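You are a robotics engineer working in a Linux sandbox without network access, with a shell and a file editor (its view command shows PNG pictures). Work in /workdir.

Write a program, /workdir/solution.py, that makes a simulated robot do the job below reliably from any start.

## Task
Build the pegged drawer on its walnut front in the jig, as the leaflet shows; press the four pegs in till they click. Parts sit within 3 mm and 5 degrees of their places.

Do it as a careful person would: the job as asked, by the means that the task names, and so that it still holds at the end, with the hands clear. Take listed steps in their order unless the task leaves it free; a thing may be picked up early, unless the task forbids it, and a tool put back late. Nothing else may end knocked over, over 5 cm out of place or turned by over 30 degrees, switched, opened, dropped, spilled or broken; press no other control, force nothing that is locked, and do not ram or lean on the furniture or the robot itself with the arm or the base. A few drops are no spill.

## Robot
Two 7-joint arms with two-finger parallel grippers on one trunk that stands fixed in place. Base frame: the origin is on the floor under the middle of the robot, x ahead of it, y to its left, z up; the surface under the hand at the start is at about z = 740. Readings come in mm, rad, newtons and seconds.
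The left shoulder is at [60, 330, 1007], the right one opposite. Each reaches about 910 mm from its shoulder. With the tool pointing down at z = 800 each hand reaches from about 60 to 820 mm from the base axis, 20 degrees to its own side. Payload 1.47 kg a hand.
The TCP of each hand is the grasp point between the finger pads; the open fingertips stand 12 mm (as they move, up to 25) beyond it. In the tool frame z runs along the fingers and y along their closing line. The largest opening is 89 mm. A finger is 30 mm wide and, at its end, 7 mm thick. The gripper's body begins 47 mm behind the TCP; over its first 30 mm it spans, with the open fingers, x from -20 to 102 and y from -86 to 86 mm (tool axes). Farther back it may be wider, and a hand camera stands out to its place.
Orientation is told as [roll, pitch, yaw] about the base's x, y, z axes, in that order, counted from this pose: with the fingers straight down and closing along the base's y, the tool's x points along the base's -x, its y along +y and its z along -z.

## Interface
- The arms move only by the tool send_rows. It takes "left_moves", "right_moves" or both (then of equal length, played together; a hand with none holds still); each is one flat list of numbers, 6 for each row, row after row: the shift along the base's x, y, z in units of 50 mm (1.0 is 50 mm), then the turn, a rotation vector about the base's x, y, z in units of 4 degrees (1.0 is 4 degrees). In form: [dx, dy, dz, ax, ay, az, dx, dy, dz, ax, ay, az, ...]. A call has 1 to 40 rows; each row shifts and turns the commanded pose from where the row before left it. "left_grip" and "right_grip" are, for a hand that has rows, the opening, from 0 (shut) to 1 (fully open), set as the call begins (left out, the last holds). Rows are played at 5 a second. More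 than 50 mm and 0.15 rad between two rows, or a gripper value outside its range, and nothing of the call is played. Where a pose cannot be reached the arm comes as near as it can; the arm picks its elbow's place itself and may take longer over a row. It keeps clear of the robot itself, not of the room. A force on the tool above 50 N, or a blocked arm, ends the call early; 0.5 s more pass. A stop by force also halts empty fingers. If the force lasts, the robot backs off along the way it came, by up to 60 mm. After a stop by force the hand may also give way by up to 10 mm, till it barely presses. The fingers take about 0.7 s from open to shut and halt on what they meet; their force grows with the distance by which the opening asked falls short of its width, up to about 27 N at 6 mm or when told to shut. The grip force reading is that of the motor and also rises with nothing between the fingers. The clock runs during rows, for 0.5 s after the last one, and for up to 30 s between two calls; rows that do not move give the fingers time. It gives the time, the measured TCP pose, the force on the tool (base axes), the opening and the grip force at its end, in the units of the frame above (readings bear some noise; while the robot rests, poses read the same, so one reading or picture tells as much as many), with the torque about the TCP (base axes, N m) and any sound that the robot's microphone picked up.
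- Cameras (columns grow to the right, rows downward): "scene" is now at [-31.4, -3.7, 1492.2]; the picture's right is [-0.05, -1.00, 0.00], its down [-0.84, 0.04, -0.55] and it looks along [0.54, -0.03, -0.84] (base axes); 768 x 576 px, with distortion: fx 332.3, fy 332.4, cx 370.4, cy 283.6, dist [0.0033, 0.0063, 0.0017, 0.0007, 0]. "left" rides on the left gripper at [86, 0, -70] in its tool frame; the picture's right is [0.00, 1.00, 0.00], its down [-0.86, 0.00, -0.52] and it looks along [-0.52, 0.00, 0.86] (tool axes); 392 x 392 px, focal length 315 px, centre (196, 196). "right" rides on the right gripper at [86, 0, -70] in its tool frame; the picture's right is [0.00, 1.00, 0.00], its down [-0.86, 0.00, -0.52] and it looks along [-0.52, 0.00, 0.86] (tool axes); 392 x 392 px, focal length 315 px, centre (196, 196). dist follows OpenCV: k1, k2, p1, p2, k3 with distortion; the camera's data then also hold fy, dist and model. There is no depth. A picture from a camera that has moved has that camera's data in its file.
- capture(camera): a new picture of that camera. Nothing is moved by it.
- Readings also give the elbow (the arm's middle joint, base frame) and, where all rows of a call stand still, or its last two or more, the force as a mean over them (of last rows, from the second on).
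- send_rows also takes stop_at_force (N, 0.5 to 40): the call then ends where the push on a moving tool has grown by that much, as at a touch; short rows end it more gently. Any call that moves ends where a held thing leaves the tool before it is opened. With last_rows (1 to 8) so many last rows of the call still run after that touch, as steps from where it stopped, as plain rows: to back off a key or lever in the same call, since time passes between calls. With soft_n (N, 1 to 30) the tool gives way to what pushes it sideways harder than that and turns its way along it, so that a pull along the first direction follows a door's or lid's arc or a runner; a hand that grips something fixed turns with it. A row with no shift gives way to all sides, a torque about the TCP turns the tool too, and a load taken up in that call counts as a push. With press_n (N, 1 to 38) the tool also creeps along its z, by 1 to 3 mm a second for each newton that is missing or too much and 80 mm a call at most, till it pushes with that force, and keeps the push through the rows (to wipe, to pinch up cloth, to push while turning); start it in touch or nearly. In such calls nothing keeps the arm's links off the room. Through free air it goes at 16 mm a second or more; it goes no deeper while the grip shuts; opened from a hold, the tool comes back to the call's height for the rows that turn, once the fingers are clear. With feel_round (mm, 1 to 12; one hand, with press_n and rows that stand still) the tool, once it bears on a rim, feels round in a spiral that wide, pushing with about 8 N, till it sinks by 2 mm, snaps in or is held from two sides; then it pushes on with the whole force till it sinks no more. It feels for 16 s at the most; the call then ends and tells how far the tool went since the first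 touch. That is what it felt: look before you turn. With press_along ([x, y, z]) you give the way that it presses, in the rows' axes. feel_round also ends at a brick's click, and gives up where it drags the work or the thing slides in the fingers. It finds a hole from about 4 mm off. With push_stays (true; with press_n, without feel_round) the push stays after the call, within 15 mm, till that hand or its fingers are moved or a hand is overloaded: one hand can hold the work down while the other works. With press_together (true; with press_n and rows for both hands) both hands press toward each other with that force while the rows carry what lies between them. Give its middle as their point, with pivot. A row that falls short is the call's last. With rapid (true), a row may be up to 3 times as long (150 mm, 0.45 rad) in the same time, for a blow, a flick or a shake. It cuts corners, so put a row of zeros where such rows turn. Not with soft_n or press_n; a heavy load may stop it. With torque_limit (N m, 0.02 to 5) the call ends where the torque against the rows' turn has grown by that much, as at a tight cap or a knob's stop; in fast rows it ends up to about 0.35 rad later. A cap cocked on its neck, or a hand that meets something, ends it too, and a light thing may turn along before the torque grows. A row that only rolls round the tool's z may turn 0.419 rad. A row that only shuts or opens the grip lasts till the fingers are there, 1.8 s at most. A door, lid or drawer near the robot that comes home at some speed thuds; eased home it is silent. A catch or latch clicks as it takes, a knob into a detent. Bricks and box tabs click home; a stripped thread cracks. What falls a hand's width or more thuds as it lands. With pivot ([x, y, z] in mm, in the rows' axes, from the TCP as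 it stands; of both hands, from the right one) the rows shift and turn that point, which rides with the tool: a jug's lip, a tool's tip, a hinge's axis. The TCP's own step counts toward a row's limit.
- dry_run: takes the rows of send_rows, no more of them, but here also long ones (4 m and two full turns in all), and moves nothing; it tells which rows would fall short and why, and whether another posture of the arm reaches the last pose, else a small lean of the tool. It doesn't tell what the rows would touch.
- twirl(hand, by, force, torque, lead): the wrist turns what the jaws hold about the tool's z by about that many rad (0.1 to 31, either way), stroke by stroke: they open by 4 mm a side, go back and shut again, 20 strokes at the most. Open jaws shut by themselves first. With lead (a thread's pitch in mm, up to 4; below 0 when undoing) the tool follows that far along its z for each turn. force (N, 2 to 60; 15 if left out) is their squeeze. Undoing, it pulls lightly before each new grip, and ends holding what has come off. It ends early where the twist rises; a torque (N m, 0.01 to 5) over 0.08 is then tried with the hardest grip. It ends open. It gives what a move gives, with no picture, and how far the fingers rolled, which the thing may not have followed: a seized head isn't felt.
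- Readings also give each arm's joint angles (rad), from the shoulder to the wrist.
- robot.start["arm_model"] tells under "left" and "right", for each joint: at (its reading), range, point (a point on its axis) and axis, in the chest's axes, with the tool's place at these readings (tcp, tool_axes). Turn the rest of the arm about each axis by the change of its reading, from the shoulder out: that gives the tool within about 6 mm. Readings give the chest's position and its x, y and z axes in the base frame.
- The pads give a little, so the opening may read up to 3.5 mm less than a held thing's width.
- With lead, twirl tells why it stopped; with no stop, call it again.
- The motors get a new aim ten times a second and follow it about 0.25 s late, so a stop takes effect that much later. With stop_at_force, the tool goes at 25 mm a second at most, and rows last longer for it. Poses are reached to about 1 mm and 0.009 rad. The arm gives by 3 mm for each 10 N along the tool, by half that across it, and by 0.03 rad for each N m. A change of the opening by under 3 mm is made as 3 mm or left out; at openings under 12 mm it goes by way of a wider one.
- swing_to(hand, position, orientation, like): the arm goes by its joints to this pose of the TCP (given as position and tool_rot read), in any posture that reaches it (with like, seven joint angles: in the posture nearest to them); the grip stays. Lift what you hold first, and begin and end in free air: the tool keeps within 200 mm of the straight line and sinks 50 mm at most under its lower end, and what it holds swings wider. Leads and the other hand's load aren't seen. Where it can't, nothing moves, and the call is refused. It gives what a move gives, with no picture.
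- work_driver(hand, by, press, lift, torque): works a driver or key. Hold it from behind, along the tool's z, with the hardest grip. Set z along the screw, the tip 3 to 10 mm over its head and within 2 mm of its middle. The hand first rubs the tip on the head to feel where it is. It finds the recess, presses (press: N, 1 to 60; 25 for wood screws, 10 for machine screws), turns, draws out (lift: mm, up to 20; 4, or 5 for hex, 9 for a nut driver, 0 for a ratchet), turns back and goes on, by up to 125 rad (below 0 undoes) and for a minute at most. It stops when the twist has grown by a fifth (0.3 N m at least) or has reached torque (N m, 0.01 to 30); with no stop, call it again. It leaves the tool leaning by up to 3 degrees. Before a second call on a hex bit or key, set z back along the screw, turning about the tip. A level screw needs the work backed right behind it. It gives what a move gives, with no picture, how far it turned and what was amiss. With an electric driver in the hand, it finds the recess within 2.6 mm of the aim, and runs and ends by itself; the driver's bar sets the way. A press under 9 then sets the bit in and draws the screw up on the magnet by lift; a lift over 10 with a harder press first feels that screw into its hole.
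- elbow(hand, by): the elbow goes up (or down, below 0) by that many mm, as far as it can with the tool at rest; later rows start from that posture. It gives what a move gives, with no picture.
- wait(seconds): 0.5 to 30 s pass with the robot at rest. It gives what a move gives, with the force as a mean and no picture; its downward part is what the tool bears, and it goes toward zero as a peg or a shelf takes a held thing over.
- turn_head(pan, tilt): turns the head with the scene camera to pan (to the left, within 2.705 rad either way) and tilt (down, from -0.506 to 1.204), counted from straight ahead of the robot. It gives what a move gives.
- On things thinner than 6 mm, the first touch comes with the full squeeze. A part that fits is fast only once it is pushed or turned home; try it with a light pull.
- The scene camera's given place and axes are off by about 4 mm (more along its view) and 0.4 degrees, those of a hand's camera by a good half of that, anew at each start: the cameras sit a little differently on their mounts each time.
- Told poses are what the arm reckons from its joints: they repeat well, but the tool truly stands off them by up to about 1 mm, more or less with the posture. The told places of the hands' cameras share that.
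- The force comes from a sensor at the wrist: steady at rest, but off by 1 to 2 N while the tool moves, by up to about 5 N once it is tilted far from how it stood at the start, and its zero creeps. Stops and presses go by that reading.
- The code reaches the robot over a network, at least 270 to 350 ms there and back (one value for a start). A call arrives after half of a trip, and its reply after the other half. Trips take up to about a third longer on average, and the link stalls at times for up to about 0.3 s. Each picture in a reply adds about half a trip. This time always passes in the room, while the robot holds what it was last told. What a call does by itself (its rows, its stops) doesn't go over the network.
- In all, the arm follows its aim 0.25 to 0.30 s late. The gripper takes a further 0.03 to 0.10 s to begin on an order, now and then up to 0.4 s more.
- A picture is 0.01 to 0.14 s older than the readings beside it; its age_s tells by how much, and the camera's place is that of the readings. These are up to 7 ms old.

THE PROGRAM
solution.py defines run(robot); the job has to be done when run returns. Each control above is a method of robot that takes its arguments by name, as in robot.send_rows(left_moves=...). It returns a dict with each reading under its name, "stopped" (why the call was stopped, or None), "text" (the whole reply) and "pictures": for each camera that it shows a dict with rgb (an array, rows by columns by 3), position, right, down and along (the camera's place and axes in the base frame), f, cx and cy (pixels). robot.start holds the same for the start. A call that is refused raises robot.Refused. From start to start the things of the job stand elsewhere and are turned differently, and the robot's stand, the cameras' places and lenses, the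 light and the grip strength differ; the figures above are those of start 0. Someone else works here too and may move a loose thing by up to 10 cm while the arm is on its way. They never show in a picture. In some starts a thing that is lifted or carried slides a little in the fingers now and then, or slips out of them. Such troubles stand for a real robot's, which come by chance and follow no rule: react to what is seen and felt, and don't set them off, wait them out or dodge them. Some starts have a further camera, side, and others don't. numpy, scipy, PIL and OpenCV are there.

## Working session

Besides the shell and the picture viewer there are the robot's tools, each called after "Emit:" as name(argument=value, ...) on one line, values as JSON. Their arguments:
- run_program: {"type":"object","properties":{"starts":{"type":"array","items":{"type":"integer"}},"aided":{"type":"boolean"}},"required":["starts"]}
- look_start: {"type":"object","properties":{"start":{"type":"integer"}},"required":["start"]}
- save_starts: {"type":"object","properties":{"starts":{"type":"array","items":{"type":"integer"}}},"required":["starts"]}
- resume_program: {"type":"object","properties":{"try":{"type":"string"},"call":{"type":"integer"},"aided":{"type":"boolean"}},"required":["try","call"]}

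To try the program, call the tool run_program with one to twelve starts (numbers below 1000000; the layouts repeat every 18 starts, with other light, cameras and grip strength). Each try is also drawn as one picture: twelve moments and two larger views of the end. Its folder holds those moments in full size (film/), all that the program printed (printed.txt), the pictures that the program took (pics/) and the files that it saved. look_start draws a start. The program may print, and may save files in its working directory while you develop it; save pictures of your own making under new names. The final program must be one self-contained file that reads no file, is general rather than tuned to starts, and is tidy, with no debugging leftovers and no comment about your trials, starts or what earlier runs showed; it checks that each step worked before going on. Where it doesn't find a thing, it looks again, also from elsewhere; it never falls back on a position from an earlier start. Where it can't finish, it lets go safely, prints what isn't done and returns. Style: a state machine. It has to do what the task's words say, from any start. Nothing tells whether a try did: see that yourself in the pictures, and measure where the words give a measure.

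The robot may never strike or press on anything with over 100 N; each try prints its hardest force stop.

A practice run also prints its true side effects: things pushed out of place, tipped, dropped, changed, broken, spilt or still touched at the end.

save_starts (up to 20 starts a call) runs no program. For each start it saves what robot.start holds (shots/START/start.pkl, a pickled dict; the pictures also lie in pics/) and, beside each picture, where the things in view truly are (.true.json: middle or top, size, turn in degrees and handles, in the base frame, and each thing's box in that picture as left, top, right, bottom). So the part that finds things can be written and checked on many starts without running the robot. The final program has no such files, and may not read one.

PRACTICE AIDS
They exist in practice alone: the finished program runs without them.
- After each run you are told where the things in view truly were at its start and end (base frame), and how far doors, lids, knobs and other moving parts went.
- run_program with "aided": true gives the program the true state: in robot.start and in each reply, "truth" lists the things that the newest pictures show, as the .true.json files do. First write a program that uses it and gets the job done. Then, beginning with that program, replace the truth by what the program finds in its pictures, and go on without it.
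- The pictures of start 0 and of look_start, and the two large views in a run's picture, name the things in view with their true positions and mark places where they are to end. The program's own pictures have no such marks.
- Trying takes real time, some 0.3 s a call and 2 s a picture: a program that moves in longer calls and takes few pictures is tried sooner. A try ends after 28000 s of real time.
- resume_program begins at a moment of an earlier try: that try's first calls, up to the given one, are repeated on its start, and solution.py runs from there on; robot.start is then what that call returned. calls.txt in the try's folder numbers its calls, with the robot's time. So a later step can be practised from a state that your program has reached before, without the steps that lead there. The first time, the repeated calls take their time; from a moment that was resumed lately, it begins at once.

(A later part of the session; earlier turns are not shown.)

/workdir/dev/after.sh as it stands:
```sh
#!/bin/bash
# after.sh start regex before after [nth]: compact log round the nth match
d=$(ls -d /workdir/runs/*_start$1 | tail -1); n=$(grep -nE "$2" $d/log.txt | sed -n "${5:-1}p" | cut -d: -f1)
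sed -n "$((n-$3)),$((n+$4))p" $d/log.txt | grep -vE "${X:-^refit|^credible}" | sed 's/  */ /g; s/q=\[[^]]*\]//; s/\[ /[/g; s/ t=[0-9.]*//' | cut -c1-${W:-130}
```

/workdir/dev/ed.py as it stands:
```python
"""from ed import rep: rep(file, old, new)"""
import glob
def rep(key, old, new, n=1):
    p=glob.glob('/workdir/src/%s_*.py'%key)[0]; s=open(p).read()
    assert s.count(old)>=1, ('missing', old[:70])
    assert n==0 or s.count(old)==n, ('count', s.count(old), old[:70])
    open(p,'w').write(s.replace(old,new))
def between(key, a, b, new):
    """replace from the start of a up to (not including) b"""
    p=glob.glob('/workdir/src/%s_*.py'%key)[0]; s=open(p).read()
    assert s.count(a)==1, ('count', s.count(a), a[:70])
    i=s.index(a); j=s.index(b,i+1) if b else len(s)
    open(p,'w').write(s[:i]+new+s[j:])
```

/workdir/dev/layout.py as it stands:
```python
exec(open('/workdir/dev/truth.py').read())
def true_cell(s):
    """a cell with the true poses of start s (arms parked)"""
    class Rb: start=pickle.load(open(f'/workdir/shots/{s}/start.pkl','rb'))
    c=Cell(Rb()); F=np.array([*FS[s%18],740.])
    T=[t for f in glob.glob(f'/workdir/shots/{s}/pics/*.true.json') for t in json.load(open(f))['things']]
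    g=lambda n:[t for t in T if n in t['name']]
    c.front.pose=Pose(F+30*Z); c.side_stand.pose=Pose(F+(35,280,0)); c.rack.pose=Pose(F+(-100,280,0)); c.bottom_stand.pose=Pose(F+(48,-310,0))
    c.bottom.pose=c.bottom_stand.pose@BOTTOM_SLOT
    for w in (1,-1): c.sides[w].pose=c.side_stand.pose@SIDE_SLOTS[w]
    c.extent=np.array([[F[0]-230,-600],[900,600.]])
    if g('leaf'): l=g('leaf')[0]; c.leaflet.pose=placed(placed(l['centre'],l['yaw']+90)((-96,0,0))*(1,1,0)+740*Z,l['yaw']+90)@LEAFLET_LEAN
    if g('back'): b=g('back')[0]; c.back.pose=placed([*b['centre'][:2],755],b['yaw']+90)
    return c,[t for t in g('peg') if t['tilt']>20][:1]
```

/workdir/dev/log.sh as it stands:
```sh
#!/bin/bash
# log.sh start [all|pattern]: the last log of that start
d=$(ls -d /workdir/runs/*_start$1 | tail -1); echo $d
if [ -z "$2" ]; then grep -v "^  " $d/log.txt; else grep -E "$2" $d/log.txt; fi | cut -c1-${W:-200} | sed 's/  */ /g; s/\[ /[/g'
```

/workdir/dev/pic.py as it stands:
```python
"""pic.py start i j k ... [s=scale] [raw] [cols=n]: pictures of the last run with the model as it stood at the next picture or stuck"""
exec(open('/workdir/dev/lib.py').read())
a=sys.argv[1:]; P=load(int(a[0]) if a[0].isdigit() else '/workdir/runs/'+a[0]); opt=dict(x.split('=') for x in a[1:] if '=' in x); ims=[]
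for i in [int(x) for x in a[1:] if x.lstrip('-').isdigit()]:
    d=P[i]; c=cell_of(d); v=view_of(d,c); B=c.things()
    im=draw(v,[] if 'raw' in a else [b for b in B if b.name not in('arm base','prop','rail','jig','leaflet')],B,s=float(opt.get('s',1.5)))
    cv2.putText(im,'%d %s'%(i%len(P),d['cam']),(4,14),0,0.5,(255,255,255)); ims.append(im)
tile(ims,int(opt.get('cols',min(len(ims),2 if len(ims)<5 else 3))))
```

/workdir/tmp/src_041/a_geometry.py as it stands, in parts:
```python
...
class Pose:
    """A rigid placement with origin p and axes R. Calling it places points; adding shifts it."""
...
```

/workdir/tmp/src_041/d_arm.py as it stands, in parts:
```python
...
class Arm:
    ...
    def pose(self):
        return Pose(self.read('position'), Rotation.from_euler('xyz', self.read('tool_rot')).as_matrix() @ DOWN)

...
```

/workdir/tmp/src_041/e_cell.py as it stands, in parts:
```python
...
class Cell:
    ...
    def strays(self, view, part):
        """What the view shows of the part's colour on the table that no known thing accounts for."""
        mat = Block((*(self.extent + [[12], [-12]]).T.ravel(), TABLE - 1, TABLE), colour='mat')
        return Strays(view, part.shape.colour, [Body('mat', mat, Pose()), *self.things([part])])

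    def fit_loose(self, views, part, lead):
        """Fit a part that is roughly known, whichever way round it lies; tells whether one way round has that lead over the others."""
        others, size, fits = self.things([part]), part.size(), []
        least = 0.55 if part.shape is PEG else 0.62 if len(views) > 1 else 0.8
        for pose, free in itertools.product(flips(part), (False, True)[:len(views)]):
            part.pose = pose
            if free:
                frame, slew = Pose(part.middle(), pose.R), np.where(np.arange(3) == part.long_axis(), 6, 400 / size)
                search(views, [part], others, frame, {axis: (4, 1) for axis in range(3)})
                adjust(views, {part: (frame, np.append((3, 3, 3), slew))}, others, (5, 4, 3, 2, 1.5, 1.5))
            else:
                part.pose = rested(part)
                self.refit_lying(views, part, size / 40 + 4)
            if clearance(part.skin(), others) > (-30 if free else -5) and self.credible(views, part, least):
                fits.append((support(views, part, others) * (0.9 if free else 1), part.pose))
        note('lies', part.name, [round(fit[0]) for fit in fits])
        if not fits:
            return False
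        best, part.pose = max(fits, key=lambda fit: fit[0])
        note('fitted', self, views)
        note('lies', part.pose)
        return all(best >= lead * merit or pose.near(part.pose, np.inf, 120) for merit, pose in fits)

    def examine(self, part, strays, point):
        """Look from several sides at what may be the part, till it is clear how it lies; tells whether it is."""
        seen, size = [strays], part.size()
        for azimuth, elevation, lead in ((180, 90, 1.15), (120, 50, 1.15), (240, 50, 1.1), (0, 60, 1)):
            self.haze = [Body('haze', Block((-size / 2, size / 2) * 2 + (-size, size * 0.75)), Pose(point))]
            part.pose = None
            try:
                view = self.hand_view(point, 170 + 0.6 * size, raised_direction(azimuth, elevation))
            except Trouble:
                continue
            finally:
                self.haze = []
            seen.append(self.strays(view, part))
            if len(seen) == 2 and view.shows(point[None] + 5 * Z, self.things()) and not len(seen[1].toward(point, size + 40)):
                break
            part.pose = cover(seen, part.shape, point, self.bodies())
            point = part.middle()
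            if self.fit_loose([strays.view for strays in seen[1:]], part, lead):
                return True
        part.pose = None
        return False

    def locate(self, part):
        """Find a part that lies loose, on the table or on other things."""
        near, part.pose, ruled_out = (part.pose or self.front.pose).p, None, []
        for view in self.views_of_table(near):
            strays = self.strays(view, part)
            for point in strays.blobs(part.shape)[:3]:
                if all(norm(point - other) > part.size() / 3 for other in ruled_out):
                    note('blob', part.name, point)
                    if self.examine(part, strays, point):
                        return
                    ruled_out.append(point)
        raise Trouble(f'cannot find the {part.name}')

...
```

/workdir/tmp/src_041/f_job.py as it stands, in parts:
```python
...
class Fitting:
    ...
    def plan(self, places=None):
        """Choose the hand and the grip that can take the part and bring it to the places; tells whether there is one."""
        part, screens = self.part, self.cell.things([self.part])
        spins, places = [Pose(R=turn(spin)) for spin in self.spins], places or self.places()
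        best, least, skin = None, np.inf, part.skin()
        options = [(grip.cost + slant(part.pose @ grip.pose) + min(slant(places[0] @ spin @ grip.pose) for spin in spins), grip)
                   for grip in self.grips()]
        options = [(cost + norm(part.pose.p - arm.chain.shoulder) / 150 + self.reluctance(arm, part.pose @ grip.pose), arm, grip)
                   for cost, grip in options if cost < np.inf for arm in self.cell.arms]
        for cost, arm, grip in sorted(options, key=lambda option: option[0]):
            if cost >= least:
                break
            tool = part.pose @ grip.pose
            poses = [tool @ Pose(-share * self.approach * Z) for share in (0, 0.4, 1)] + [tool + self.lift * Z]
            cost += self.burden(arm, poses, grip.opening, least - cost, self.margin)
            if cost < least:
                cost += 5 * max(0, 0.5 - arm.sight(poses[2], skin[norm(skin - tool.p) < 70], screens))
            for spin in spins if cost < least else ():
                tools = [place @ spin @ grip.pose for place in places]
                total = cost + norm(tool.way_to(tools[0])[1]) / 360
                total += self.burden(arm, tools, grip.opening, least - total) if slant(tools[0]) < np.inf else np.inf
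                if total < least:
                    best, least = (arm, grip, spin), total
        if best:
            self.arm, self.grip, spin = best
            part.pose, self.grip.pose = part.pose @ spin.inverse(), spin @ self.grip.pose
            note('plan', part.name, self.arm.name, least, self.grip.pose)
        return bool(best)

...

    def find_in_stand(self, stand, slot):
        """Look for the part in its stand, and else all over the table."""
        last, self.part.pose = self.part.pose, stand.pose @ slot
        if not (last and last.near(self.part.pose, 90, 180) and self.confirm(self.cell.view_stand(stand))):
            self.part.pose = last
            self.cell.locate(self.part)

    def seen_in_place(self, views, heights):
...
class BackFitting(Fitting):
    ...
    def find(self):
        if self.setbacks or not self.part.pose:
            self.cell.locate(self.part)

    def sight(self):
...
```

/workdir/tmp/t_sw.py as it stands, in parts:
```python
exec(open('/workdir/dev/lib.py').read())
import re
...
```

Emit:
run_program(starts=[1,3,4,5,13,14,123,9], aided=true)

```text
start 1: the program ran to its end; ended at 1395 s after 494 calls; force stops 0; side effects: none; picture: runs/041_start1/film.png
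truly, at the start (base frame, mm): left maple side middle [615.0, 215.0, 832.0], turned -90.0 degrees; right maple side middle [615.0, 145.0, 831.0], turned -90.0 degrees; housed maple back middle [559.0, -501.0, 748.0], turned -94.0 degrees; sliding plywood bottom middle [628.0, -410.0, 835.0], turned -90.0 degrees; button peg middle [480.0, 234.0, 763.0], turned -90.0 degrees; button peg middle [480.0, 198.0, 763.0], turned -90.0 degrees; button peg middle [480.0, 162.0, 763.0], turned -90.0 degrees; button peg middle [480.0, 126.0, 763.0], turned -90.0 degrees; grooved drawer front middle [580.0, -100.0, 761.0], turned -90.0 degrees; leaflet middle [799.0, 179.0, 873.0], turned -80.0 degrees
truly, at the end (base frame, mm): left maple side middle [584.0, 8.0, 847.0], turned -90.0 degrees; right maple side middle [585.0, -207.0, 846.0], turned -90.0 degrees; housed maple back middle [577.0, -99.0, 924.0], turned -90.0 degrees; sliding plywood bottom middle [628.0, -410.0, 835.0], turned -90.0 degrees; button peg middle [556.0, 279.0, 746.0], turned -63.0 degrees; button peg middle [593.0, 8.0, 923.0], turned -90.0 degrees; button peg middle [480.0, 162.0, 763.0], turned -90.0 degrees; button peg middle [565.0, -207.0, 923.0], turned -89.0 degrees
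seat: the right side slipped out of the fingers
shift: neither hand can get at the right side as it lies
shift: neither hand can get at the right side as it lies
shift: neither hand can get at the right side as it lies
shift: neither hand can get at the right side as it lies
shift: neither hand can get at the right side as it lies
shift: neither hand can get at the right side as it lies
shift: neither hand can get at the right side as it lies
shift: neither hand can get at the right side as it lies
shift: neither hand can get at the right side as it lies
shift: neither hand can get at the right side as it lies
shift: neither hand can get at the right side as it lies
shift: neither hand can get at the right side as it lies
shift: neither hand can get at the right side as it lies
seat: the back slipped out of the fingers
seat: the peg slipped out of the fingers
The drawer is built.
cpu 974 s, 105 pictures, 286 moves

start 3: the program ran to its end; ended at 926 s after 418 calls; force stops 0; side effects: none; picture: runs/041_start3/film.png
truly, at the start (base frame, mm): left maple side middle [465.0, 315.0, 832.0], turned -90.0 degrees; right maple side middle [465.0, 245.0, 831.0], turned -90.0 degrees; housed maple back middle [330.0, -425.0, 748.0], turned -5.0 degrees; sliding plywood bottom middle [478.0, -310.0, 835.0], turned -90.0 degrees; button peg middle [330.0, 334.0, 763.0], turned -90.0 degrees; button peg middle [330.0, 298.0, 763.0], turned -90.0 degrees; button peg middle [330.0, 262.0, 763.0], turned -90.0 degrees; button peg middle [330.0, 226.0, 763.0], turned -90.0 degrees; grooved drawer front middle [430.0, 0.0, 761.0], turned -90.0 degrees; leaflet middle [712.0, 189.0, 873.0], turned -87.0 degrees
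truly, at the end (base frame, mm): left maple side middle [435.0, 108.0, 847.0], turned -90.0 degrees; right maple side middle [435.0, -107.0, 847.0], turned -90.0 degrees; housed maple back middle [427.0, 0.0, 925.0], turned -90.0 degrees; sliding plywood bottom middle [478.0, -310.0, 835.0], turned -90.0 degrees; button peg middle [444.0, 108.0, 923.0], turned -90.0 degrees; button peg middle [330.0, 298.0, 763.0], turned -90.0 degrees; button peg middle [415.0, -107.0, 923.0], turned -91.0 degrees; button peg middle [325.0, 102.0, 746.0], turned 75.0 degrees
seat: the right side slipped out of the fingers
shift: neither hand can get at the right side as it lies
shift: the right side slipped out of the fingers
seat: the left side slipped out of the fingers
seat: the back slipped out of the fingers
seat: the peg slipped out of the fingers
The drawer is built.
cpu 198 s, 90 pictures, 245 moves

start 4: the program ran to its end; ended at 647 s after 310 calls; force stops 0; side effects: none; picture: runs/041_start4/film.png
truly, at the start (base frame, mm): left maple side middle [565.0, 415.0, 832.0], turned -90.0 degrees; right maple side middle [565.0, 345.0, 831.0], turned -90.0 degrees; housed maple back middle [729.0, -96.0, 748.0], turned 61.0 degrees; sliding plywood bottom middle [578.0, -210.0, 835.0], turned -90.0 degrees; button peg middle [430.0, 434.0, 763.0], turned -90.0 degrees; button peg middle [430.0, 398.0, 763.0], turned -90.0 degrees; button peg middle [430.0, 362.0, 763.0], turned -90.0 degrees; button peg middle [372.0, 299.0, 745.0], turned 134.0 degrees; grooved drawer front middle [530.0, 100.0, 761.0], turned -90.0 degrees
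truly, at the end (base frame, mm): left maple side middle [535.0, 207.0, 847.0], turned -90.0 degrees; right maple side middle [535.0, -8.0, 846.0], turned -90.0 degrees; housed maple back middle [528.0, 100.0, 924.0], turned -90.0 degrees; sliding plywood bottom middle [578.0, -210.0, 835.0], turned -90.0 degrees; button peg middle [544.0, 207.0, 923.0], turned -90.0 degrees; button peg middle [516.0, -8.0, 923.0], turned -67.0 degrees; button peg middle [508.0, 313.0, 746.0], turned -96.0 degrees; button peg middle [372.0, 299.0, 745.0], turned 134.0 degrees
seat: the peg slipped out of the fingers
The drawer is built.
cpu 95 s, 71 pictures, 178 moves

start 5: the program ran to its end; ended at 805 s after 383 calls; force stops 0; side effects: none; picture: runs/041_start5/film.png
truly, at the start (base frame, mm): left maple side middle [515.0, 215.0, 832.0], turned -90.0 degrees; right maple side middle [515.0, 145.0, 831.0], turned -90.0 degrees; housed maple back middle [439.0, -514.0, 748.0], turned 81.0 degrees; sliding plywood bottom middle [528.0, -410.0, 835.0], turned -90.0 degrees; button peg middle [380.0, 234.0, 763.0], turned -90.0 degrees; button peg middle [380.0, 198.0, 763.0], turned -90.0 degrees; button peg middle [380.0, 162.0, 763.0], turned -90.0 degrees; button peg middle [380.0, 126.0, 763.0], turned -90.0 degrees; grooved drawer front middle [480.0, -100.0, 761.0], turned -90.0 degrees; leaflet middle [797.0, -51.0, 873.0], turned -98.0 degrees
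truly, at the end (base frame, mm): left maple side middle [485.0, 7.0, 846.0], turned -90.0 degrees; right maple side middle [485.0, -208.0, 846.0], turned -90.0 degrees; housed maple back middle [477.0, -100.0, 924.0], turned -90.0 degrees; sliding plywood bottom middle [528.0, -410.0, 835.0], turned -90.0 degrees; button peg middle [444.0, 176.0, 746.0], turned 178.0 degrees; button peg middle [493.0, 7.0, 923.0], turned -90.0 degrees; button peg middle [465.0, -208.0, 923.0], turned -116.0 degrees; button peg middle [469.0, 82.0, 746.0], turned -116.0 degrees
seat: the left side slipped out of the fingers
seat: the left hand did not reach its place
find: the left hand has no clear way
seat: the peg slipped out of the fingers
seat: the peg slipped out of the fingers
The drawer is built.
cpu 141 s, 78 pictures, 222 moves

start 13: the program ran to its end; ended at 663 s after 309 calls; force stops 0; side effects: none; picture: runs/041_start13/film.png
truly, at the start (base frame, mm): left maple side middle [465.0, 365.0, 832.0], turned -90.0 degrees; right maple side middle [465.0, 295.0, 831.0], turned -90.0 degrees; housed maple back middle [293.0, -71.0, 748.0], turned -70.0 degrees; sliding plywood bottom middle [478.0, -260.0, 835.0], turned -90.0 degrees; button peg middle [330.0, 384.0, 763.0], turned -90.0 degrees; button peg middle [330.0, 348.0, 763.0], turned -90.0 degrees; button peg middle [330.0, 312.0, 763.0], turned -90.0 degrees; button peg middle [330.0, 240.0, 745.0], turned 72.0 degrees; grooved drawer front middle [430.0, 50.0, 761.0], turned -90.0 degrees; leaflet middle [725.0, 169.0, 873.0], turned -89.0 degrees
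truly, at the end (base frame, mm): left maple side middle [435.0, 157.0, 847.0], turned -90.0 degrees; right maple side middle [435.0, -58.0, 846.0], turned -90.0 degrees; housed maple back middle [428.0, 49.0, 924.0], turned -90.0 degrees; sliding plywood bottom middle [478.0, -260.0, 835.0], turned -90.0 degrees; button peg middle [376.0, 316.0, 746.0], turned -106.0 degrees; button peg middle [444.0, 157.0, 923.0], turned -91.0 degrees; button peg middle [416.0, -58.0, 923.0], turned -90.0 degrees; button peg middle [330.0, 240.0, 745.0], turned 72.0 degrees
take: the back is not where it was
seat: the peg slipped out of the fingers
The drawer is built.
cpu 120 s, 72 pictures, 178 moves

start 14: the program ran to its end; ended at 719 s after 344 calls; force stops 0; side effects: none; picture: runs/041_start14/film.png
truly, at the start (base frame, mm): left maple side middle [615.0, 115.0, 832.0], turned -90.0 degrees; right maple side middle [615.0, 45.0, 831.0], turned -90.0 degrees; housed maple back middle [484.0, -586.0, 748.0], turned -27.0 degrees; sliding plywood bottom middle [628.0, -510.0, 835.0], turned -90.0 degrees; button peg middle [470.0, 172.0, 745.0], turned 90.0 degrees; button peg middle [480.0, 98.0, 763.0], turned -90.0 degrees; button peg middle [480.0, 62.0, 763.0], turned -90.0 degrees; button peg middle [480.0, 26.0, 763.0], turned -90.0 degrees; grooved drawer front middle [580.0, -200.0, 761.0], turned -90.0 degrees
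truly, at the end (base frame, mm): left maple side middle [586.0, -93.0, 846.0], turned -90.0 degrees; right maple side middle [585.0, -308.0, 846.0], turned -90.0 degrees; housed maple back middle [577.0, -200.0, 924.0], turned -90.0 degrees; sliding plywood bottom middle [628.0, -510.0, 835.0], turned -90.0 degrees; button peg middle [470.0, 172.0, 745.0], turned 90.0 degrees; button peg middle [594.0, -93.0, 923.0], turned 48.0 degrees; button peg middle [565.0, -308.0, 923.0], turned -90.0 degrees; button peg middle [483.0, -46.0, 746.0], turned -164.0 degrees
seat: the peg slipped out of the fingers
seat: the peg slipped out of the fingers
The drawer is built.
cpu 126 s, 73 pictures, 199 moves

start 123: the program ran to its end; ended at 916 s after 425 calls; force stops 0; side effects: none; picture: runs/041_start123/film.png
truly, at the start (base frame, mm): left maple side middle [615.0, 265.0, 832.0], turned -90.0 degrees; right maple side middle [615.0, 195.0, 831.0], turned -90.0 degrees; housed maple back middle [510.0, -407.0, 748.0], turned 76.0 degrees; sliding plywood bottom middle [628.0, -360.0, 835.0], turned -90.0 degrees; button peg middle [419.0, 271.0, 745.0], turned -45.0 degrees; button peg middle [480.0, 248.0, 763.0], turned -90.0 degrees; button peg middle [480.0, 212.0, 763.0], turned -90.0 degrees; button peg middle [480.0, 176.0, 763.0], turned -90.0 degrees; grooved drawer front middle [580.0, -50.0, 761.0], turned -90.0 degrees; leaflet middle [823.0, 239.0, 873.0], turned -100.0 degrees
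truly, at the end (base frame, mm): left maple side middle [584.0, 58.0, 847.0], turned -90.0 degrees; right maple side middle [585.0, -157.0, 846.0], turned -90.0 degrees; housed maple back middle [577.0, -49.0, 924.0], turned -90.0 degrees; sliding plywood bottom middle [628.0, -360.0, 835.0], turned -90.0 degrees; button peg middle [419.0, 271.0, 745.0], turned -45.0 degrees; button peg middle [592.0, 58.0, 923.0], turned -90.0 degrees; button peg middle [565.0, -157.0, 923.0], turned -60.0 degrees; button peg middle [480.0, 176.0, 763.0], turned -90.0 degrees
seat: the right side slipped out of the fingers
seat: the left side slipped out of the fingers
take: the back slipped out of the fingers
seat: the peg slipped out of the fingers
The drawer is built.
cpu 178 s, 87 pictures, 246 moves

start 9: the program ran to its end; ended at 1335 s after 572 calls; force stops 0; side effects: none; picture: runs/041_start9/film.png
truly, at the start (base frame, mm): left maple side middle [515.0, 315.0, 832.0], turned -90.0 degrees; right maple side middle [515.0, 245.0, 831.0], turned -90.0 degrees; housed maple back middle [410.0, -435.0, 748.0], turned 56.0 degrees; sliding plywood bottom middle [528.0, -310.0, 835.0], turned -90.0 degrees; button peg middle [380.0, 334.0, 763.0], turned -90.0 degrees; button peg middle [380.0, 298.0, 763.0], turned -90.0 degrees; button peg middle [380.0, 262.0, 763.0], turned -90.0 degrees; button peg middle [366.0, 55.0, 745.0], turned 124.0 degrees; grooved drawer front middle [480.0, 0.0, 761.0], turned -90.0 degrees; leaflet middle [686.0, 120.0, 873.0], turned -89.0 degrees
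truly, at the end (base frame, mm): left maple side middle [485.0, 107.0, 847.0], turned -90.0 degrees; right maple side middle [485.0, -108.0, 846.0], turned -90.0 degrees; housed maple back middle [477.0, 0.0, 924.0], turned -90.0 degrees; sliding plywood bottom middle [534.0, -310.0, 835.0], turned -90.0 degrees; button peg middle [278.0, 377.0, 746.0], turned -46.0 degrees; button peg middle [493.0, 107.0, 923.0], turned -91.0 degrees; button peg middle [465.0, -108.0, 923.0], turned -90.0 degrees; button peg middle [366.0, 55.0, 745.0], turned 124.0 degrees
seat: cannot see how the right side sits in the fingers
seat: cannot see how the right side sits in the fingers
seat: cannot see how the right side sits in the fingers
seat: the right side does not go into its housing
seat: the right side does not go into its housing
seat: the left side slipped out of the fingers
seat: the back slipped out of the fingers
take: the back is not where it was
seat: the peg slipped out of the fingers
The drawer is built.
cpu 258 s, 118 pictures, 331 moves
```

```bash
cd /workdir; W=150 dev/log.sh 1 '^(DROP|lies|plan|TROUBLE|blob)' | head -60; echo; W=170 dev/log.sh 9 '^(DROP|lies|plan|TROUBLE|blob|measure|side|felt|credible|  pic)' | sed -n '/DROP/,$p' | head -90
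```

```text
/workdir/runs/041_start1
blob back [566.61 -505.91 740.05]
lies back [118]
lies [559.78 -502.01 755.12 -0.01 -0.03 -4.15]
plan right side right 5.65 [-4.83 0. 149.26 177.27 -0. 31.26]
DROP right side [592.04 -129.75 800.37 0.21 -0.28 -0.13]
TROUBLE the right side slipped out of the fingers
blob right side [605.71 -146.31 766.99]
lies right side [34, 68, 30]
lies [602.4 -93.2 747.58 89.99 0.47 0.5 ]
TROUBLE neither hand can get at the right side as it lies
blob right side [605.7 -146.6 766.95]
lies right side [70, 34, 29]
lies [602.12 -93.02 747.61 89.99 0.56 0.58]
TROUBLE neither hand can get at the right side as it lies
blob right side [605.08 -146.03 767.22]
lies right side [37, 50, 29, 30]
lies [596.68 -93.24 747.57 89.99 0.41 0.42]
TROUBLE neither hand can get at the right side as it lies
blob right side [604.89 -146.25 767.28]
lies right side [35, 70, 29]
lies [602.46 -93.49 747.6 89.99 0.45 0.48]
TROUBLE neither hand can get at the right side as it lies
blob right side [605.45 -146.14 767.11]
lies right side [67, 35, 32]
lies [602.8 -93.39 747.59 89.99 0.4 0.43]
TROUBLE neither hand can get at the right side as it lies
blob right side [605.16 -146.27 767.18]
lies right side [31, 67, 29]
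lies [602.34 -92.87 747.6 89.99 0.52 0.54]
TROUBLE neither hand can get at the right side as it lies
blob right side [605.27 -146.36 767.11]
lies right side [31, 36, 68]
lies [602.33 -93.28 747.58 89.99 0.48 0.51]
TROUBLE neither hand can get at the right side as it lies
blob right side [605.66 -146.53 767.03]
lies right side [30, 68, 34]
lies [602.49 -93.21 747.57 89.99 0.5 0.53]
TROUBLE neither hand can get at the right side as it lies
blob right side [605.62 -146.36 767.05]
lies right side [33, 68, 37]
lies [602.66 -93.33 747.59 89.99 0.42 0.45]
TROUBLE neither hand can get at the right side as it lies
blob right side [605.64 -146.77 767.07]
lies right side [33, 66, 30]
lies [602.35 -92.97 747.59 89.99 0.47 0.5 ]
TROUBLE neither hand can get at the right side as it lies
blob right side [604.92 -145.88 767.21]
lies right side [68, 35, 31]
lies [601.99 -93.26 747.62 89.99 0.55 0.58]
TROUBLE neither hand can get at the right side as it lies
blob right side [605.41 -146.05 767.09]
lies right side [65, 33, 29]
lies [602.58 -93.34 747.59 89.99 0.49 0.51]
TROUBLE neither hand can get at the right side as it lies
blob right side [605.05 -145.93 767.22]
lies right side [28, 34, 67]
lies [602.27 -93.43 747.58 89.99 0.48 0.51]
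TROUBLE neither hand can get at the right side as it lies
blob right side [604.88 -146.49 767.22]

DROP right side [484.99 -102.61 800.42 0.11 -0. -0.21]
 pic 16 left t=187
 pic 17 right t=187
measure right side [478.43 -106.73 791.32 0.4 3.92 0.01] 2 in hand moved [-7.57 1.26 -9.39 0.4 4.04 0.1 ]
credible right side 0.39 585 0.85 0.13
measure right side [450.79 -107.25 798.14 0.22 14.51 -0.21] 3 in hand moved [-35.2 0.7 -2.51 0.21 14.62 -0.12]
credible right side 0.25 542 0.79 0.19
TROUBLE cannot see how the right side sits in the fingers
 pic 18 left t=204
 pic 19 right t=204
measure right side [484.45 -105.67 813.5 0.26 1.5 -0.34] 2 in hand moved [-1.04 2.27 -1.31 0.55 1.5 -0.25]
credible right side 0.43 540 0.92 0.06
measure right side [484.14 -104.82 791.47 0.78 1.1 0.26] 3 in hand moved [-1.35 3.22 -23.33 1.06 1.1 0.35]
credible right side 0.46 527 0.95 0.04
TROUBLE cannot see how the right side sits in the fingers
 pic 20 left t=221
 pic 21 right t=221
measure right side [484.93 -104.99 812.04 0.38 1.33 -0.37] 2 in hand moved [-1.26 2.56 -3.97 0.67 1.44 -0.28]
credible right side 0.43 517 0.93 0.05
measure right side [484.65 -103.87 790.01 0.89 1.08 0.33] 3 in hand moved [-1.58 3.79 -25.99 1.17 1.2 0.42]
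credible right side 0.46 527 0.95 0.04
TROUBLE cannot see how the right side sits in the fingers
 pic 22 left t=256
credible right side 0.41 205 0.56 0.41
 pic 23 scene t=269
blob right side [443.83 261.45 759.89]
 pic 24 left t=276
lies right side []
 pic 25 left t=285
credible right side 0.85 727 1.00 0.00
credible right side 0.93 553 0.94 0.05
credible right side 0.89 445 0.94 0.05
credible right side 0.92 558 0.98 0.01
lies right side [226, 206, 168, 200]
lies [499.99 247.51 806.27 0.18 -93.65 1.01]
 pic 26 left t=301
credible right side 0.89 1029 1.00 0.00
credible right side 0.83 1013 0.95 0.04
credible right side 0.83 828 0.95 0.04
credible right side 0.91 795 0.99 0.01
lies right side [322, 258, 240, 257]
lies [500.59 247.72 804.73 0.7 -93.77 0.56]
plan right side left 4.70 [31.85 -0. 126.79 -109.58 0. 142.8 ]
plan right side right 10.65 [6.97 -0. 149.5 -169.14 0. 61.56]
plan right side left 5.02 [28.81 0. 130.5 127.28 0. -127.28]
 pic 27 left t=317
credible right side 1.00 217 1.00 0.00
 pic 28 scene t=350
blob right side [309.15 63.25 740. ]
 pic 29 left t=358
credible right side 0.96 225 1.00 0.00
credible right side 0.96 226 1.00 0.00
credible right side 1.00 236 1.00 0.00
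credible right side 1.00 240 1.00 0.00
lies right side [110, 111, 123, 125]
lies [290.05 -27.41 773.04 -68.83 -69.58 -68.83]
 pic 30 left t=365
credible right side 0.84 516 0.98 0.02
credible right side 0.80 508 0.80 0.16
credible right side 0.89 488 1.00 0.00
credible right side 0.89 485 0.99 0.00
credible right side 0.92 501 1.00 0.00
credible right side 0.88 500 1.00 0.00
credible right side 0.93 483 1.00 0.00
credible right side 0.93 485 0.99 0.00
lies right side [185, 197, 178, 215, 184, 212, 192]
lies [288.06 143.36 772.79 69.72 -68.84 69.7 ]
 pic 31 left t=380
credible right side 0.94 688 1.00 0.00
credible right side 0.91 688 1.00 0.00
credible right side 0.90 781 0.97 0.03
credible right side 0.85 817 0.89 0.07
credible right side 0.85 735 0.98 0.01
credible right side 0.83 726 0.91 0.05
credible right side 0.89 782 0.99 0.01
credible right side 0.89 781 0.99 0.01
lies right side [273, 238, 305, 257, 273, 236, 286, 259]
lies [289.83 -27.44 773.01 -68.8 -69.64 -68.87]
 pic 32 left t=393
credible right side 0.89 980 1.00 0.00
credible right side 0.90 989 1.00 0.00
credible right side 0.77 1241 0.96 0.03
credible right side 0.76 1230 0.96 0.04
credible right side 0.87 1020 0.96 0.01
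credible right side 0.76 1026 0.93 0.06
credible right side 0.77 1189 0.99 0.01
credible right side 0.79 1190 0.99 0.01
lies right side [362, 333, 346, 307, 375, 285, 329, 309]
lies [289.46 -17.15 772.16 -69.46 69.36 70.15]
plan right side left 9.15 [-6.97 0. 149.5 0. 140. -0. ]
```

```bash
cd /workdir; W=150 dev/log.sh 1 '^(DROP|lies|plan|TROUBLE|blob|  pic|credible)' | sed -n '/DROP/,$p' | awk '/TROUBLE neither/{n++} n==0||n>=13' | head -50; python3 dev/pic.py 1 17 18 raw s=1.5 cols=2; cp tmp/m.png tmp/m1.png; python3 dev/pic.py 9 16 17 18 19 s=1.2 cols=4; cp tmp/m.png tmp/m2.png
```

```text
DROP right side [592.04 -129.75 800.37 0.21 -0.28 -0.13]
TROUBLE the right side slipped out of the fingers
 pic 16 scene t=212
blob right side [605.71 -146.31 766.99]
 pic 17 right t=220
credible right side 0.94 66 1.00 0.00
credible right side 0.93 137 1.00 0.00
credible right side 0.72 50 1.00 0.00
credible right side 0.83 72 1.00 0.00
lies right side [34, 68, 30]
lies [602.4 -93.2 747.58 89.99 0.47 0.5 ]
TROUBLE neither hand can get at the right side as it lies
 pic 42 scene t=802
blob right side [604.88 -146.49 767.22]
 pic 43 right t=809
credible right side 0.55 84 0.64 0.33
credible right side 0.99 76 1.00 0.00
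credible right side 0.91 74 1.00 0.00
credible right side 0.86 69 1.00 0.00
lies right side [37, 36, 27]
lies [591.56 -254.38 747.5 0.32 -127.14 -127.14]
 pic 44 right t=817
credible right side 0.66 90 1.00 0.00
credible right side 0.89 473 0.99 0.01
credible right side 0.77 124 0.97 0.03
credible right side 0.53 747 0.95 0.04
credible right side 0.79 123 0.98 0.02
credible right side 0.74 473 0.96 0.04
credible right side 0.86 223 1.00 0.00
credible right side 0.98 675 1.00 0.00
lies right side [18, 192, 39, 43, 129, 92, 323]
lies [599.08 -84.31 777.06 89.85 -0.09 1.06]
plan right side right 5.34 [0. 12.85 130.5 69.28 69.28 -69.28]
plan right side right 11.57 [-0. 17.85 133.44 100.84 100.84 -41.77]
plan right side right 11.60 [-0. 17.85 133.44 100.84 100.84 -41.77]
plan right side right 12.00 [0. -17.26 134.88 -105.7 105.7 35.88]
plan right side right 12.80 [-0. 17.26 149.88 105.7 105.7 -35.88]
plan right side right 10.43 [-0. 17.14 100.27 85.5 85.5 -57.13]
 pic 45 right t=836
credible right side 0.95 442 1.00 0.00
 pic 46 scene t=877
blob right side [851.04 -372.6 740. ]
 pic 47 right t=884
credible right side 0.99 453 1.00 0.00
credible right side 0.92 266 0.98 0.02
credible right side 0.74 345 0.99 0.01
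credible right side 0.95 253 0.99 0.01
lies right side [255, 137, 133]
lies [901.09 -429.66 747.04 42.38 -100.2 -100.23]
plan right side right 12.85 [-0. 17.26 149.88 105.7 105.7 -35.88]
```

View /workdir/tmp/m1.png

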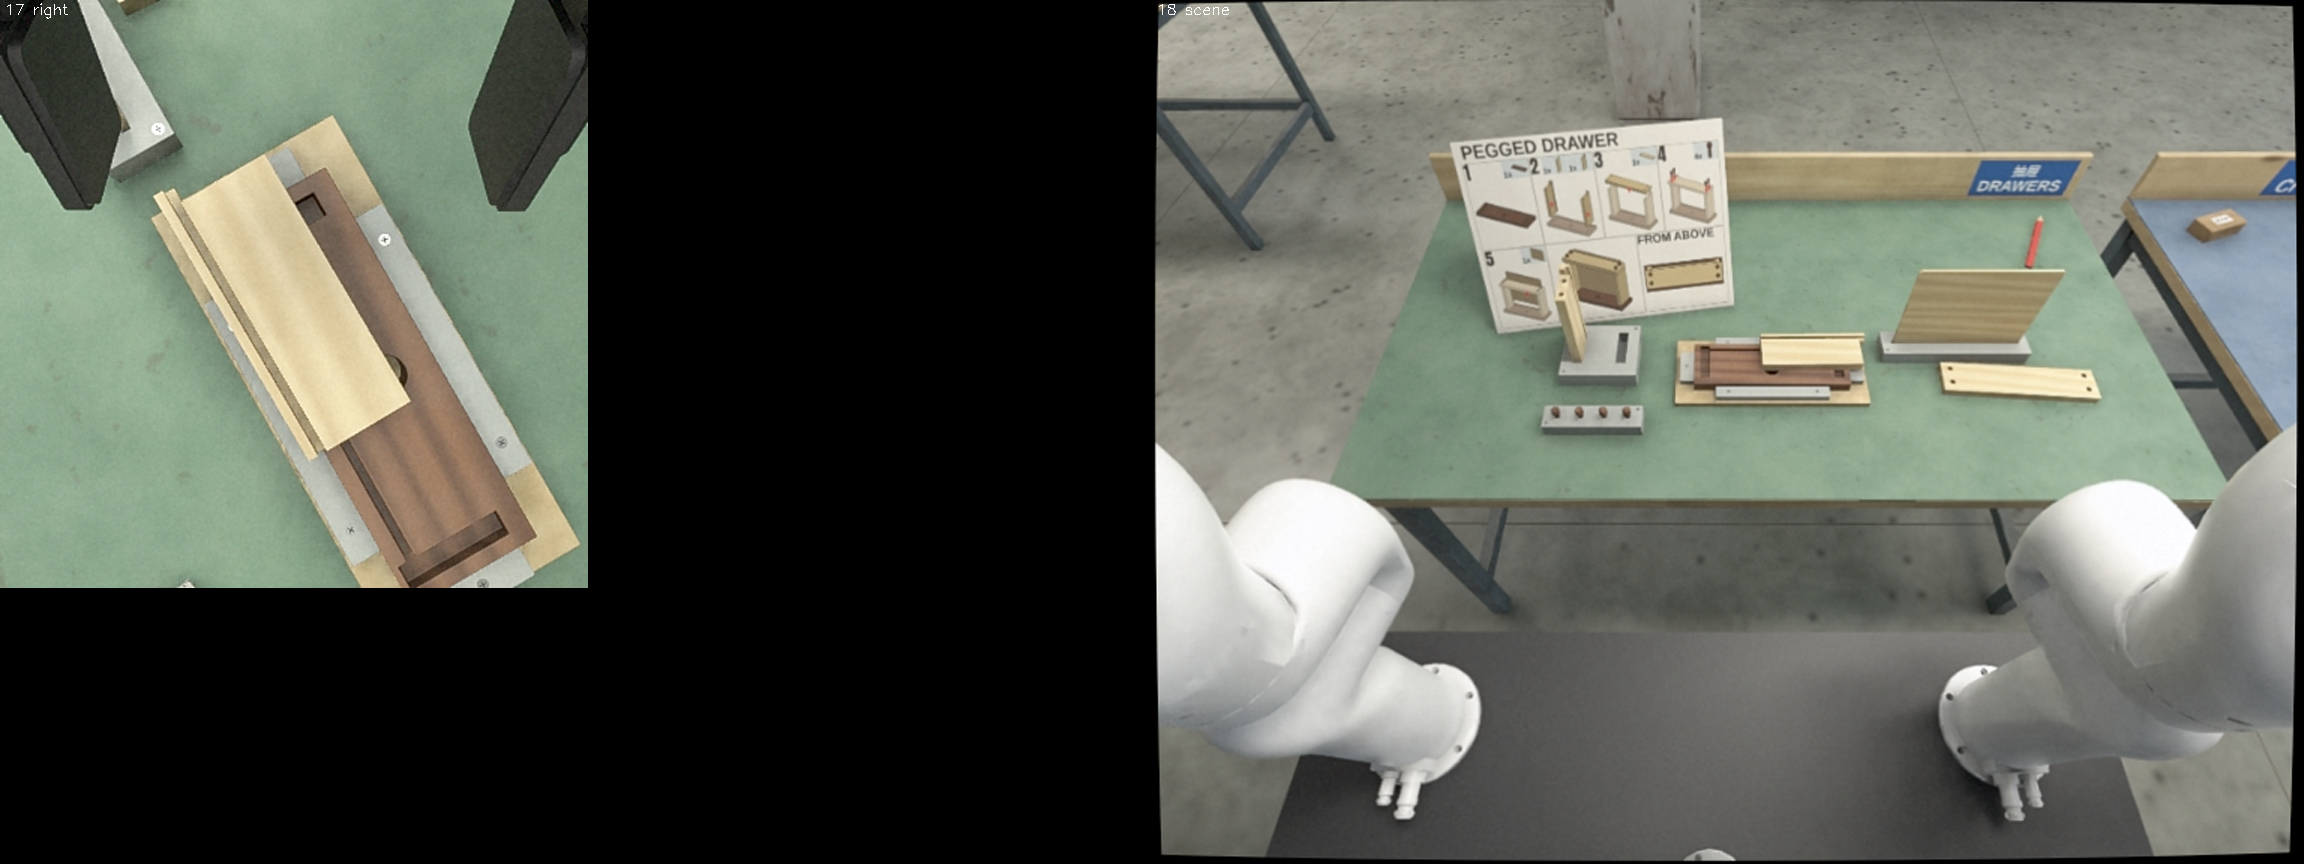

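View /workdir/tmp/m2.png

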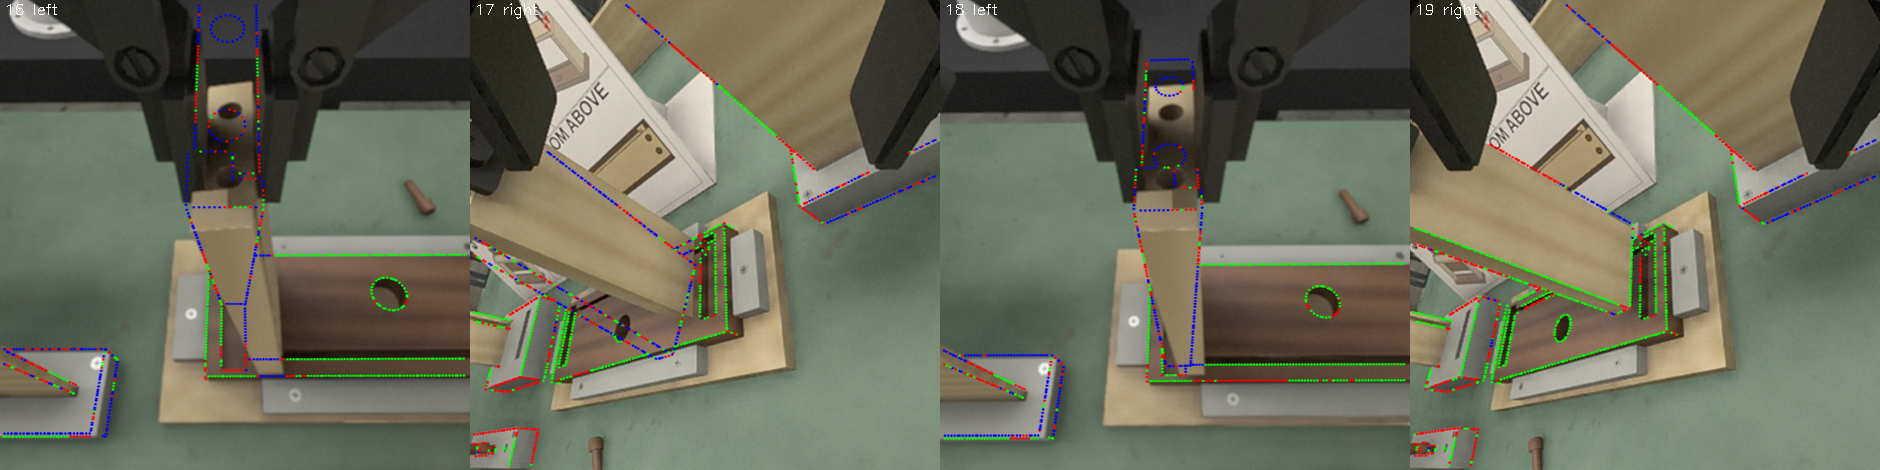

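```bash
cd /workdir; cat > tmp/e.py <<'E'
import sys; sys.path.insert(0,'/workdir/dev')
from ed import *
rep('e',"(-30 if free else -5)","(-30 if free else -3.5)")
rep('e','''    def examine(self, part, strays, point):
        """Look from several sides at what may be the part, till it is clear how it lies; tells whether it is."""
        seen, size = [strays], part.size()
''','''    def examine(self, part, strays, point, looks):
        """Look at what may be the part from that many sides, and from more till it is clear how it lies; returns its pose, or None."""
        seen, size, found = [strays], part.size(), None
''')
rep('e','''            if self.fit_loose([strays.view for strays in seen[1:]], part, lead):
                return True
        part.pose = None
        return False

    def locate(self, part):
''','''            if self.fit_loose([strays.view for strays in seen[1:]], part, lead):
                found = part.pose
                if len(seen) > looks:
                    break
        return found

    def locate(self, part, looks=1):
''')
rep('e','''                    if self.examine(part, strays, point):
                        return
''','''                    part.pose = self.examine(part, strays, point, looks)
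                    if part.pose:
                        return
''')
rep('f','''    def find_in_stand(self, stand, slot):''','''    def locate(self):
        """Look for the part all over the table, the more closely the more setbacks it has had."""
        self.cell.locate(self.part, 1 + self.setbacks // 3)

    def find_in_stand(self, stand, slot):''')
rep('f','''            self.part.pose = last
            self.cell.locate(self.part)
''','''            self.part.pose = last
            self.locate()
''')
rep('f','''not self.part.pose:
            self.cell.locate(self.part)
''','''not self.part.pose:
            self.locate()
''')
rep('f','''            self.part.pose = last
            cell.locate(self.part)
''','''            self.part.pose = last
            self.locate()
''')
E
python3 tmp/e.py; grep -n "locate(" src/*; X='^refit|^credible|^fitted' W=200 dev/after.sh 5 'did not reach' 12 22
```

```text
src/e_cell.py:219:    def locate(self, part, looks=1):
src/f_job.py:223:    def locate(self):
src/f_job.py:225:        self.cell.locate(self.part, 1 + self.setbacks // 3)
src/f_job.py:232:            self.locate()
src/f_job.py:426:            self.locate()
src/f_job.py:507:            self.locate()
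src/g_run.py:53:        cell.locate(cell.back)
 pic 34 right
measure left side [485.61 5.03 774.88 -0.26 -0.31 0.39] 1 in hand moved [-0.33 -1.07 0.54 -0.21 0.12 0.03]
 send l p=[490.7 7.1 920.3] tilt=[0.2 40. ] yaw=-179.8 F=[0.3, 0.1, -1.4] w=15.2  
 send l p=[490.9 6.9 909.2] tilt=[0.2 39.9] yaw=-179.9 F=[0.1, 0.4, 0.0] w=15.2  stopped in row 5 (left hand): the force on the tool changed by as much as was asked; the c 
 pic 35 left
 pic 36 right
measure left side [484.77 6.49 762.22 0.11 0.07 -0.06] 1 in hand moved [-0.1 -0.61 0.01 -0.07 -0.02 0.02]
side [-0.1 -0.11 0.78 0.11 0.07 -0.07]
 send l p=[491. 6.9 909.3] tilt=[0.2 39.9] yaw=-179.9 F=[0.3, 0.2, -0.3] w=35.3  
 send l p=[513.9 7.4 936.8] tilt=[0.1 39.5] yaw=-179.9 F=[0.2, 0.3, -0.2] w=35.3  
TROUBLE the left hand did not reach its place
 send l p=[511.6 9. 948.4] tilt=[-0. 39.5] yaw=-179.8 F=[0.2, 0.2, -0.3] w=35.3  
makes way right
 send r p=[446.1 -63.3 1070.1] tilt=[26. -15.1] yaw=59.7 F=[0.8, 0.8, -0.3] w=88.8  
 swing r p=[149.4 -710.4 1107.1] tilt=[0.1 0.2] yaw=100.0 F=[0.6, 0.5, 0.0] w=88.8  
stuck left [411.35 73.17 1066.2 96.61 115.14 6.99]
stuck left [478.51 32. 1070. -147.32 -68.89 39.42]
TROUBLE the left hand has no clear way
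 send l p=[509.7 9.3 959.9] tilt=[-0.4 39.5] yaw=-179.3 F=[0.3, 0.1, -0.4] w=35.3  
 send l p=[411.1 73.2 1065.5] tilt=[-15. -25.5] yaw=-80.6 F=[0.2, 0.1, -0.2] w=88.8  
 pic 37 left
 swing r p=[410.1 -59.4 1070.1] tilt=[15.2 -25.8] yaw=80.0 F=[0.9, 0.9, -0.1] w=88.8  
 send r p=[410.2 -60.6 1065. ] tilt=[14.7 -26.3] yaw=80.3 F=[1.0, 0.8, -0.1] w=88.8  
 pic 38 right
in place left side [246] [-0.11 0.27 -1. -0.1 0.12 0.05]
 pic 39 left
 pic 40 right
in place left side [242] [-0.09 0.21 -0.99 -0.1 0.11 0.06]
plan back right 5.72 [0. 12.17 8.98 123.4 -123.4 8.09]
makes way right
 swing r p=[149.3 -710.5 1106.8] tilt=[0.1 0. ] yaw=99.9 F=[0.7, 0.4, 0.0] w=88.8  
```

```bash
cd /workdir; cat > tmp/e.py <<'E'
import sys; sys.path.insert(0,'/workdir/dev')
from ed import *
rep('f','''                tools = [place @ spin @ grip.pose for place in places]
''','''                tools = [place @ spin @ grip.pose for place in places]
                tools.append(min(tools, key=lambda pose: pose.p[2]) @ Pose(-self.approach * Z))
''')
E
python3 tmp/e.py; for d in runs/*; do if [ -f $d/printed.txt ] && ! grep -q "^DROP" $d/log.txt 2>/dev/null; then s=$(grep -o "the [a-z ]* slipped" $d/printed.txt | sed 's/the //; s/ slipped//' | tr '\n' ','); [ -n "$s" ] && echo "$(basename $d) $s"; fi; done | tr '\n' ';'; echo; ls runs | wc -l; cat tmp/t_plan.py; cat tmp/t_mc.py
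```

```text
023_start10 back,;024_start10 back,;030_start3 back,;032_start5 right side,;033_start10 peg,;033_start12 peg,;033_start5 peg,;035_start12 right side,back,;035_start19 peg,;036_start103 right side,;036_start110 peg,;037_start103 right side,peg,;037_start110 peg,;040_start115 peg,;040_start122 peg,peg,;
137
exec(open('/workdir/dev/lib.py').read()); exec(open('/workdir/dev/layout.py').read())
import time
def desc(f,pl):
    t=f.part.pose@f.grip.pose; u=pl@f.grip.pose
    return '%s %.0f/%.0f'%(f.arm.name[0],angle_between(t.R[:,2],-Z),angle_between(u.R[:,2],-Z))
for s in map(int,sys.argv[1:]):
    t0=time.time()
    c,ly=true_cell(s); out=[]
    fs=[SideFitting(c,-1),SideFitting(c,1),BackFitting(c)]+[PegFitting(c,p,w,r) for p,(r,w) in zip(c.pegs,itertools.product(PEG_ROWS,(-1,1)))]+[BottomFitting(c)]
    for a in c.arms: 
        q=a.chain.solve(a.home); 
    for k,f in enumerate(fs):
        if isinstance(f,PegFitting):
            f.part.pose=c.rack.pose@RACK_SLOTS[k-3]
            if k==6 and ly: 
                f.part.pose=placed([*ly[0]['centre'][:2],740],ly[0]['yaw']+90)@Pose((-19,0,3.8),turn(84*Y))
        if f.part.pose is None: out.append('?'); f.part.pose=f.place(); continue
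        if f.plan(): out.append(desc(f,f.place()))
        else:
            tg=f.plan_shift()
            if tg: d=desc(f,tg); f.part.pose=tg; f.plan(); out.append('SHIFT(%s) %s'%(d,desc(f,f.place())))
            else: out.append('NUDGE')
        f.part.pose=f.place()
    print(s,' | '.join(out),'%.0fs'%(time.time()-t0),flush=True)
"""random lying poses: what the planner makes of them"""
exec(open('/workdir/dev/lib.py').read())
import time,collections
kind=sys.argv[1]; rng=np.random.default_rng(int(sys.argv[2])); N=int(sys.argv[3])
runs=sorted(glob.glob('/workdir/runs/036_*')); stat=collections.Counter()
def fake_travel(arm,goal,width):
    q=arm.chain.solve(goal); top,qt=arm.aloft(goal,q)
    r=arm.cell.reading=dict(arm.cell.reading)
    for a,p,j in ((arm,top,qt),(arm.other(),arm.other().home,arm.other().chain.solve(arm.other().home))):
        r[a.name+'_position']=p.p; r[a.name+'_tool_rot']=Rotation.from_matrix(p.R@DOWN).as_euler('xyz'); r[a.name+'_joint angles']=j; a.aim=p
    return bool(list(itertools.islice(arm.routes(top,goal,arm.surface(width)),1)))
for n in range(N):
    run=runs[rng.integers(len(runs))]
    if run.endswith('103'): continue
    P=load(run); idx={'peg':(9,10,11,12),'side':(5,6),'back':(7,)}[kind]
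    i=[i for i,w,f in pairs(P,lambda k:k in idx)]; i=i[rng.integers(len(i))]
    c=cell_of(P[i]); arm=[a for a in c.arms if a.load][0]; part=arm.load; arm.load=None; here=part.pose.p
    f={'peg':lambda:PegFitting(c,part,1 if here[1]>c.front.pose.p[1] else -1,PEG_ROWS[int(here[0]>c.front.pose.p[0])]),'side':lambda:SideFitting(c,1 if part is c.sides[1] else -1),'back':lambda:BackFitting(c)}[kind]()
    others=c.things([part]); src={'peg':c.rack.pose.p,'side':c.side_stand.pose.p,'back':c.front.pose.p-(50,300,0)}[kind]
    while True:
        p=src+rng.random()*(here-src)+rng.normal(0,90,3); p[2]=TABLE
        lie=(90*Y,) if kind=='peg' else (90*X,-90*X,90*Y,-90*Y) if kind=='side' else (0*X,180*Y,180*Y,90*Y,-90*Y)
        part.pose=placed(p,rng.uniform(0,360))@Pose(R=turn(lie[rng.integers(len(lie))])); part.pose=rested(part)
        sk=part.pose(part.shape.skin(4))
        if c.on_table(sk,10) and clearance(sk,others)>0.5: break
    if rng.random()<0.6:
        # slide toward the nearest thing and line up with it
        for _ in range(400):
            best=part.pose; gap=lambda q:np.min([b.distance(q(part.shape.skin(part.size()/10))) for b in others],axis=0)
            cand=part.pose.turned(rng.normal(0,3)*Z,part.middle())+np.append(rng.normal(0,4,2),0)
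            g=gap(cand)
            if g.min()>0.3 and g.mean()<gap(best).mean(): part.pose=cand
    near=sorted((round(float(b.distance(part.skin()).min())),b.name) for b in others)[:2]
    pose=part.pose; t=time.time(); res=None
    for attempt in range(3):
        part.pose=pose
        if f.plan(): how='direct'
        elif f.plan_shift(): how='shift'
        else: how='nudge'
        if how=='nudge':
            class Stop(Exception): pass
            def go(tool,ap,op): raise Stop(tool,ap)
            f.go_to=go
            try: f.nudge()
            except Trouble: res='NONE'; break
            except Stop as e: tool,ap=e.args; op=0
        else: tool=part.pose@f.grip.pose; ap=tool@Pose(-f.approach*Z); op=f.grip.opening
        if fake_travel(f.arm,ap,op): res=how+'*'*attempt; break
        f.tried.append([f.arm,tool,np.inf])
    stat[res]+=1; part.pose=pose
    if res not in ("direct","shift"): print(n,run[-3:],res,part.middle().round(),round(heading(part.pose.R[:,part.long_axis()])),part.pose.R[2].round(),near,'%.0fs'%(time.time()-t),flush=True)
print(stat)
```

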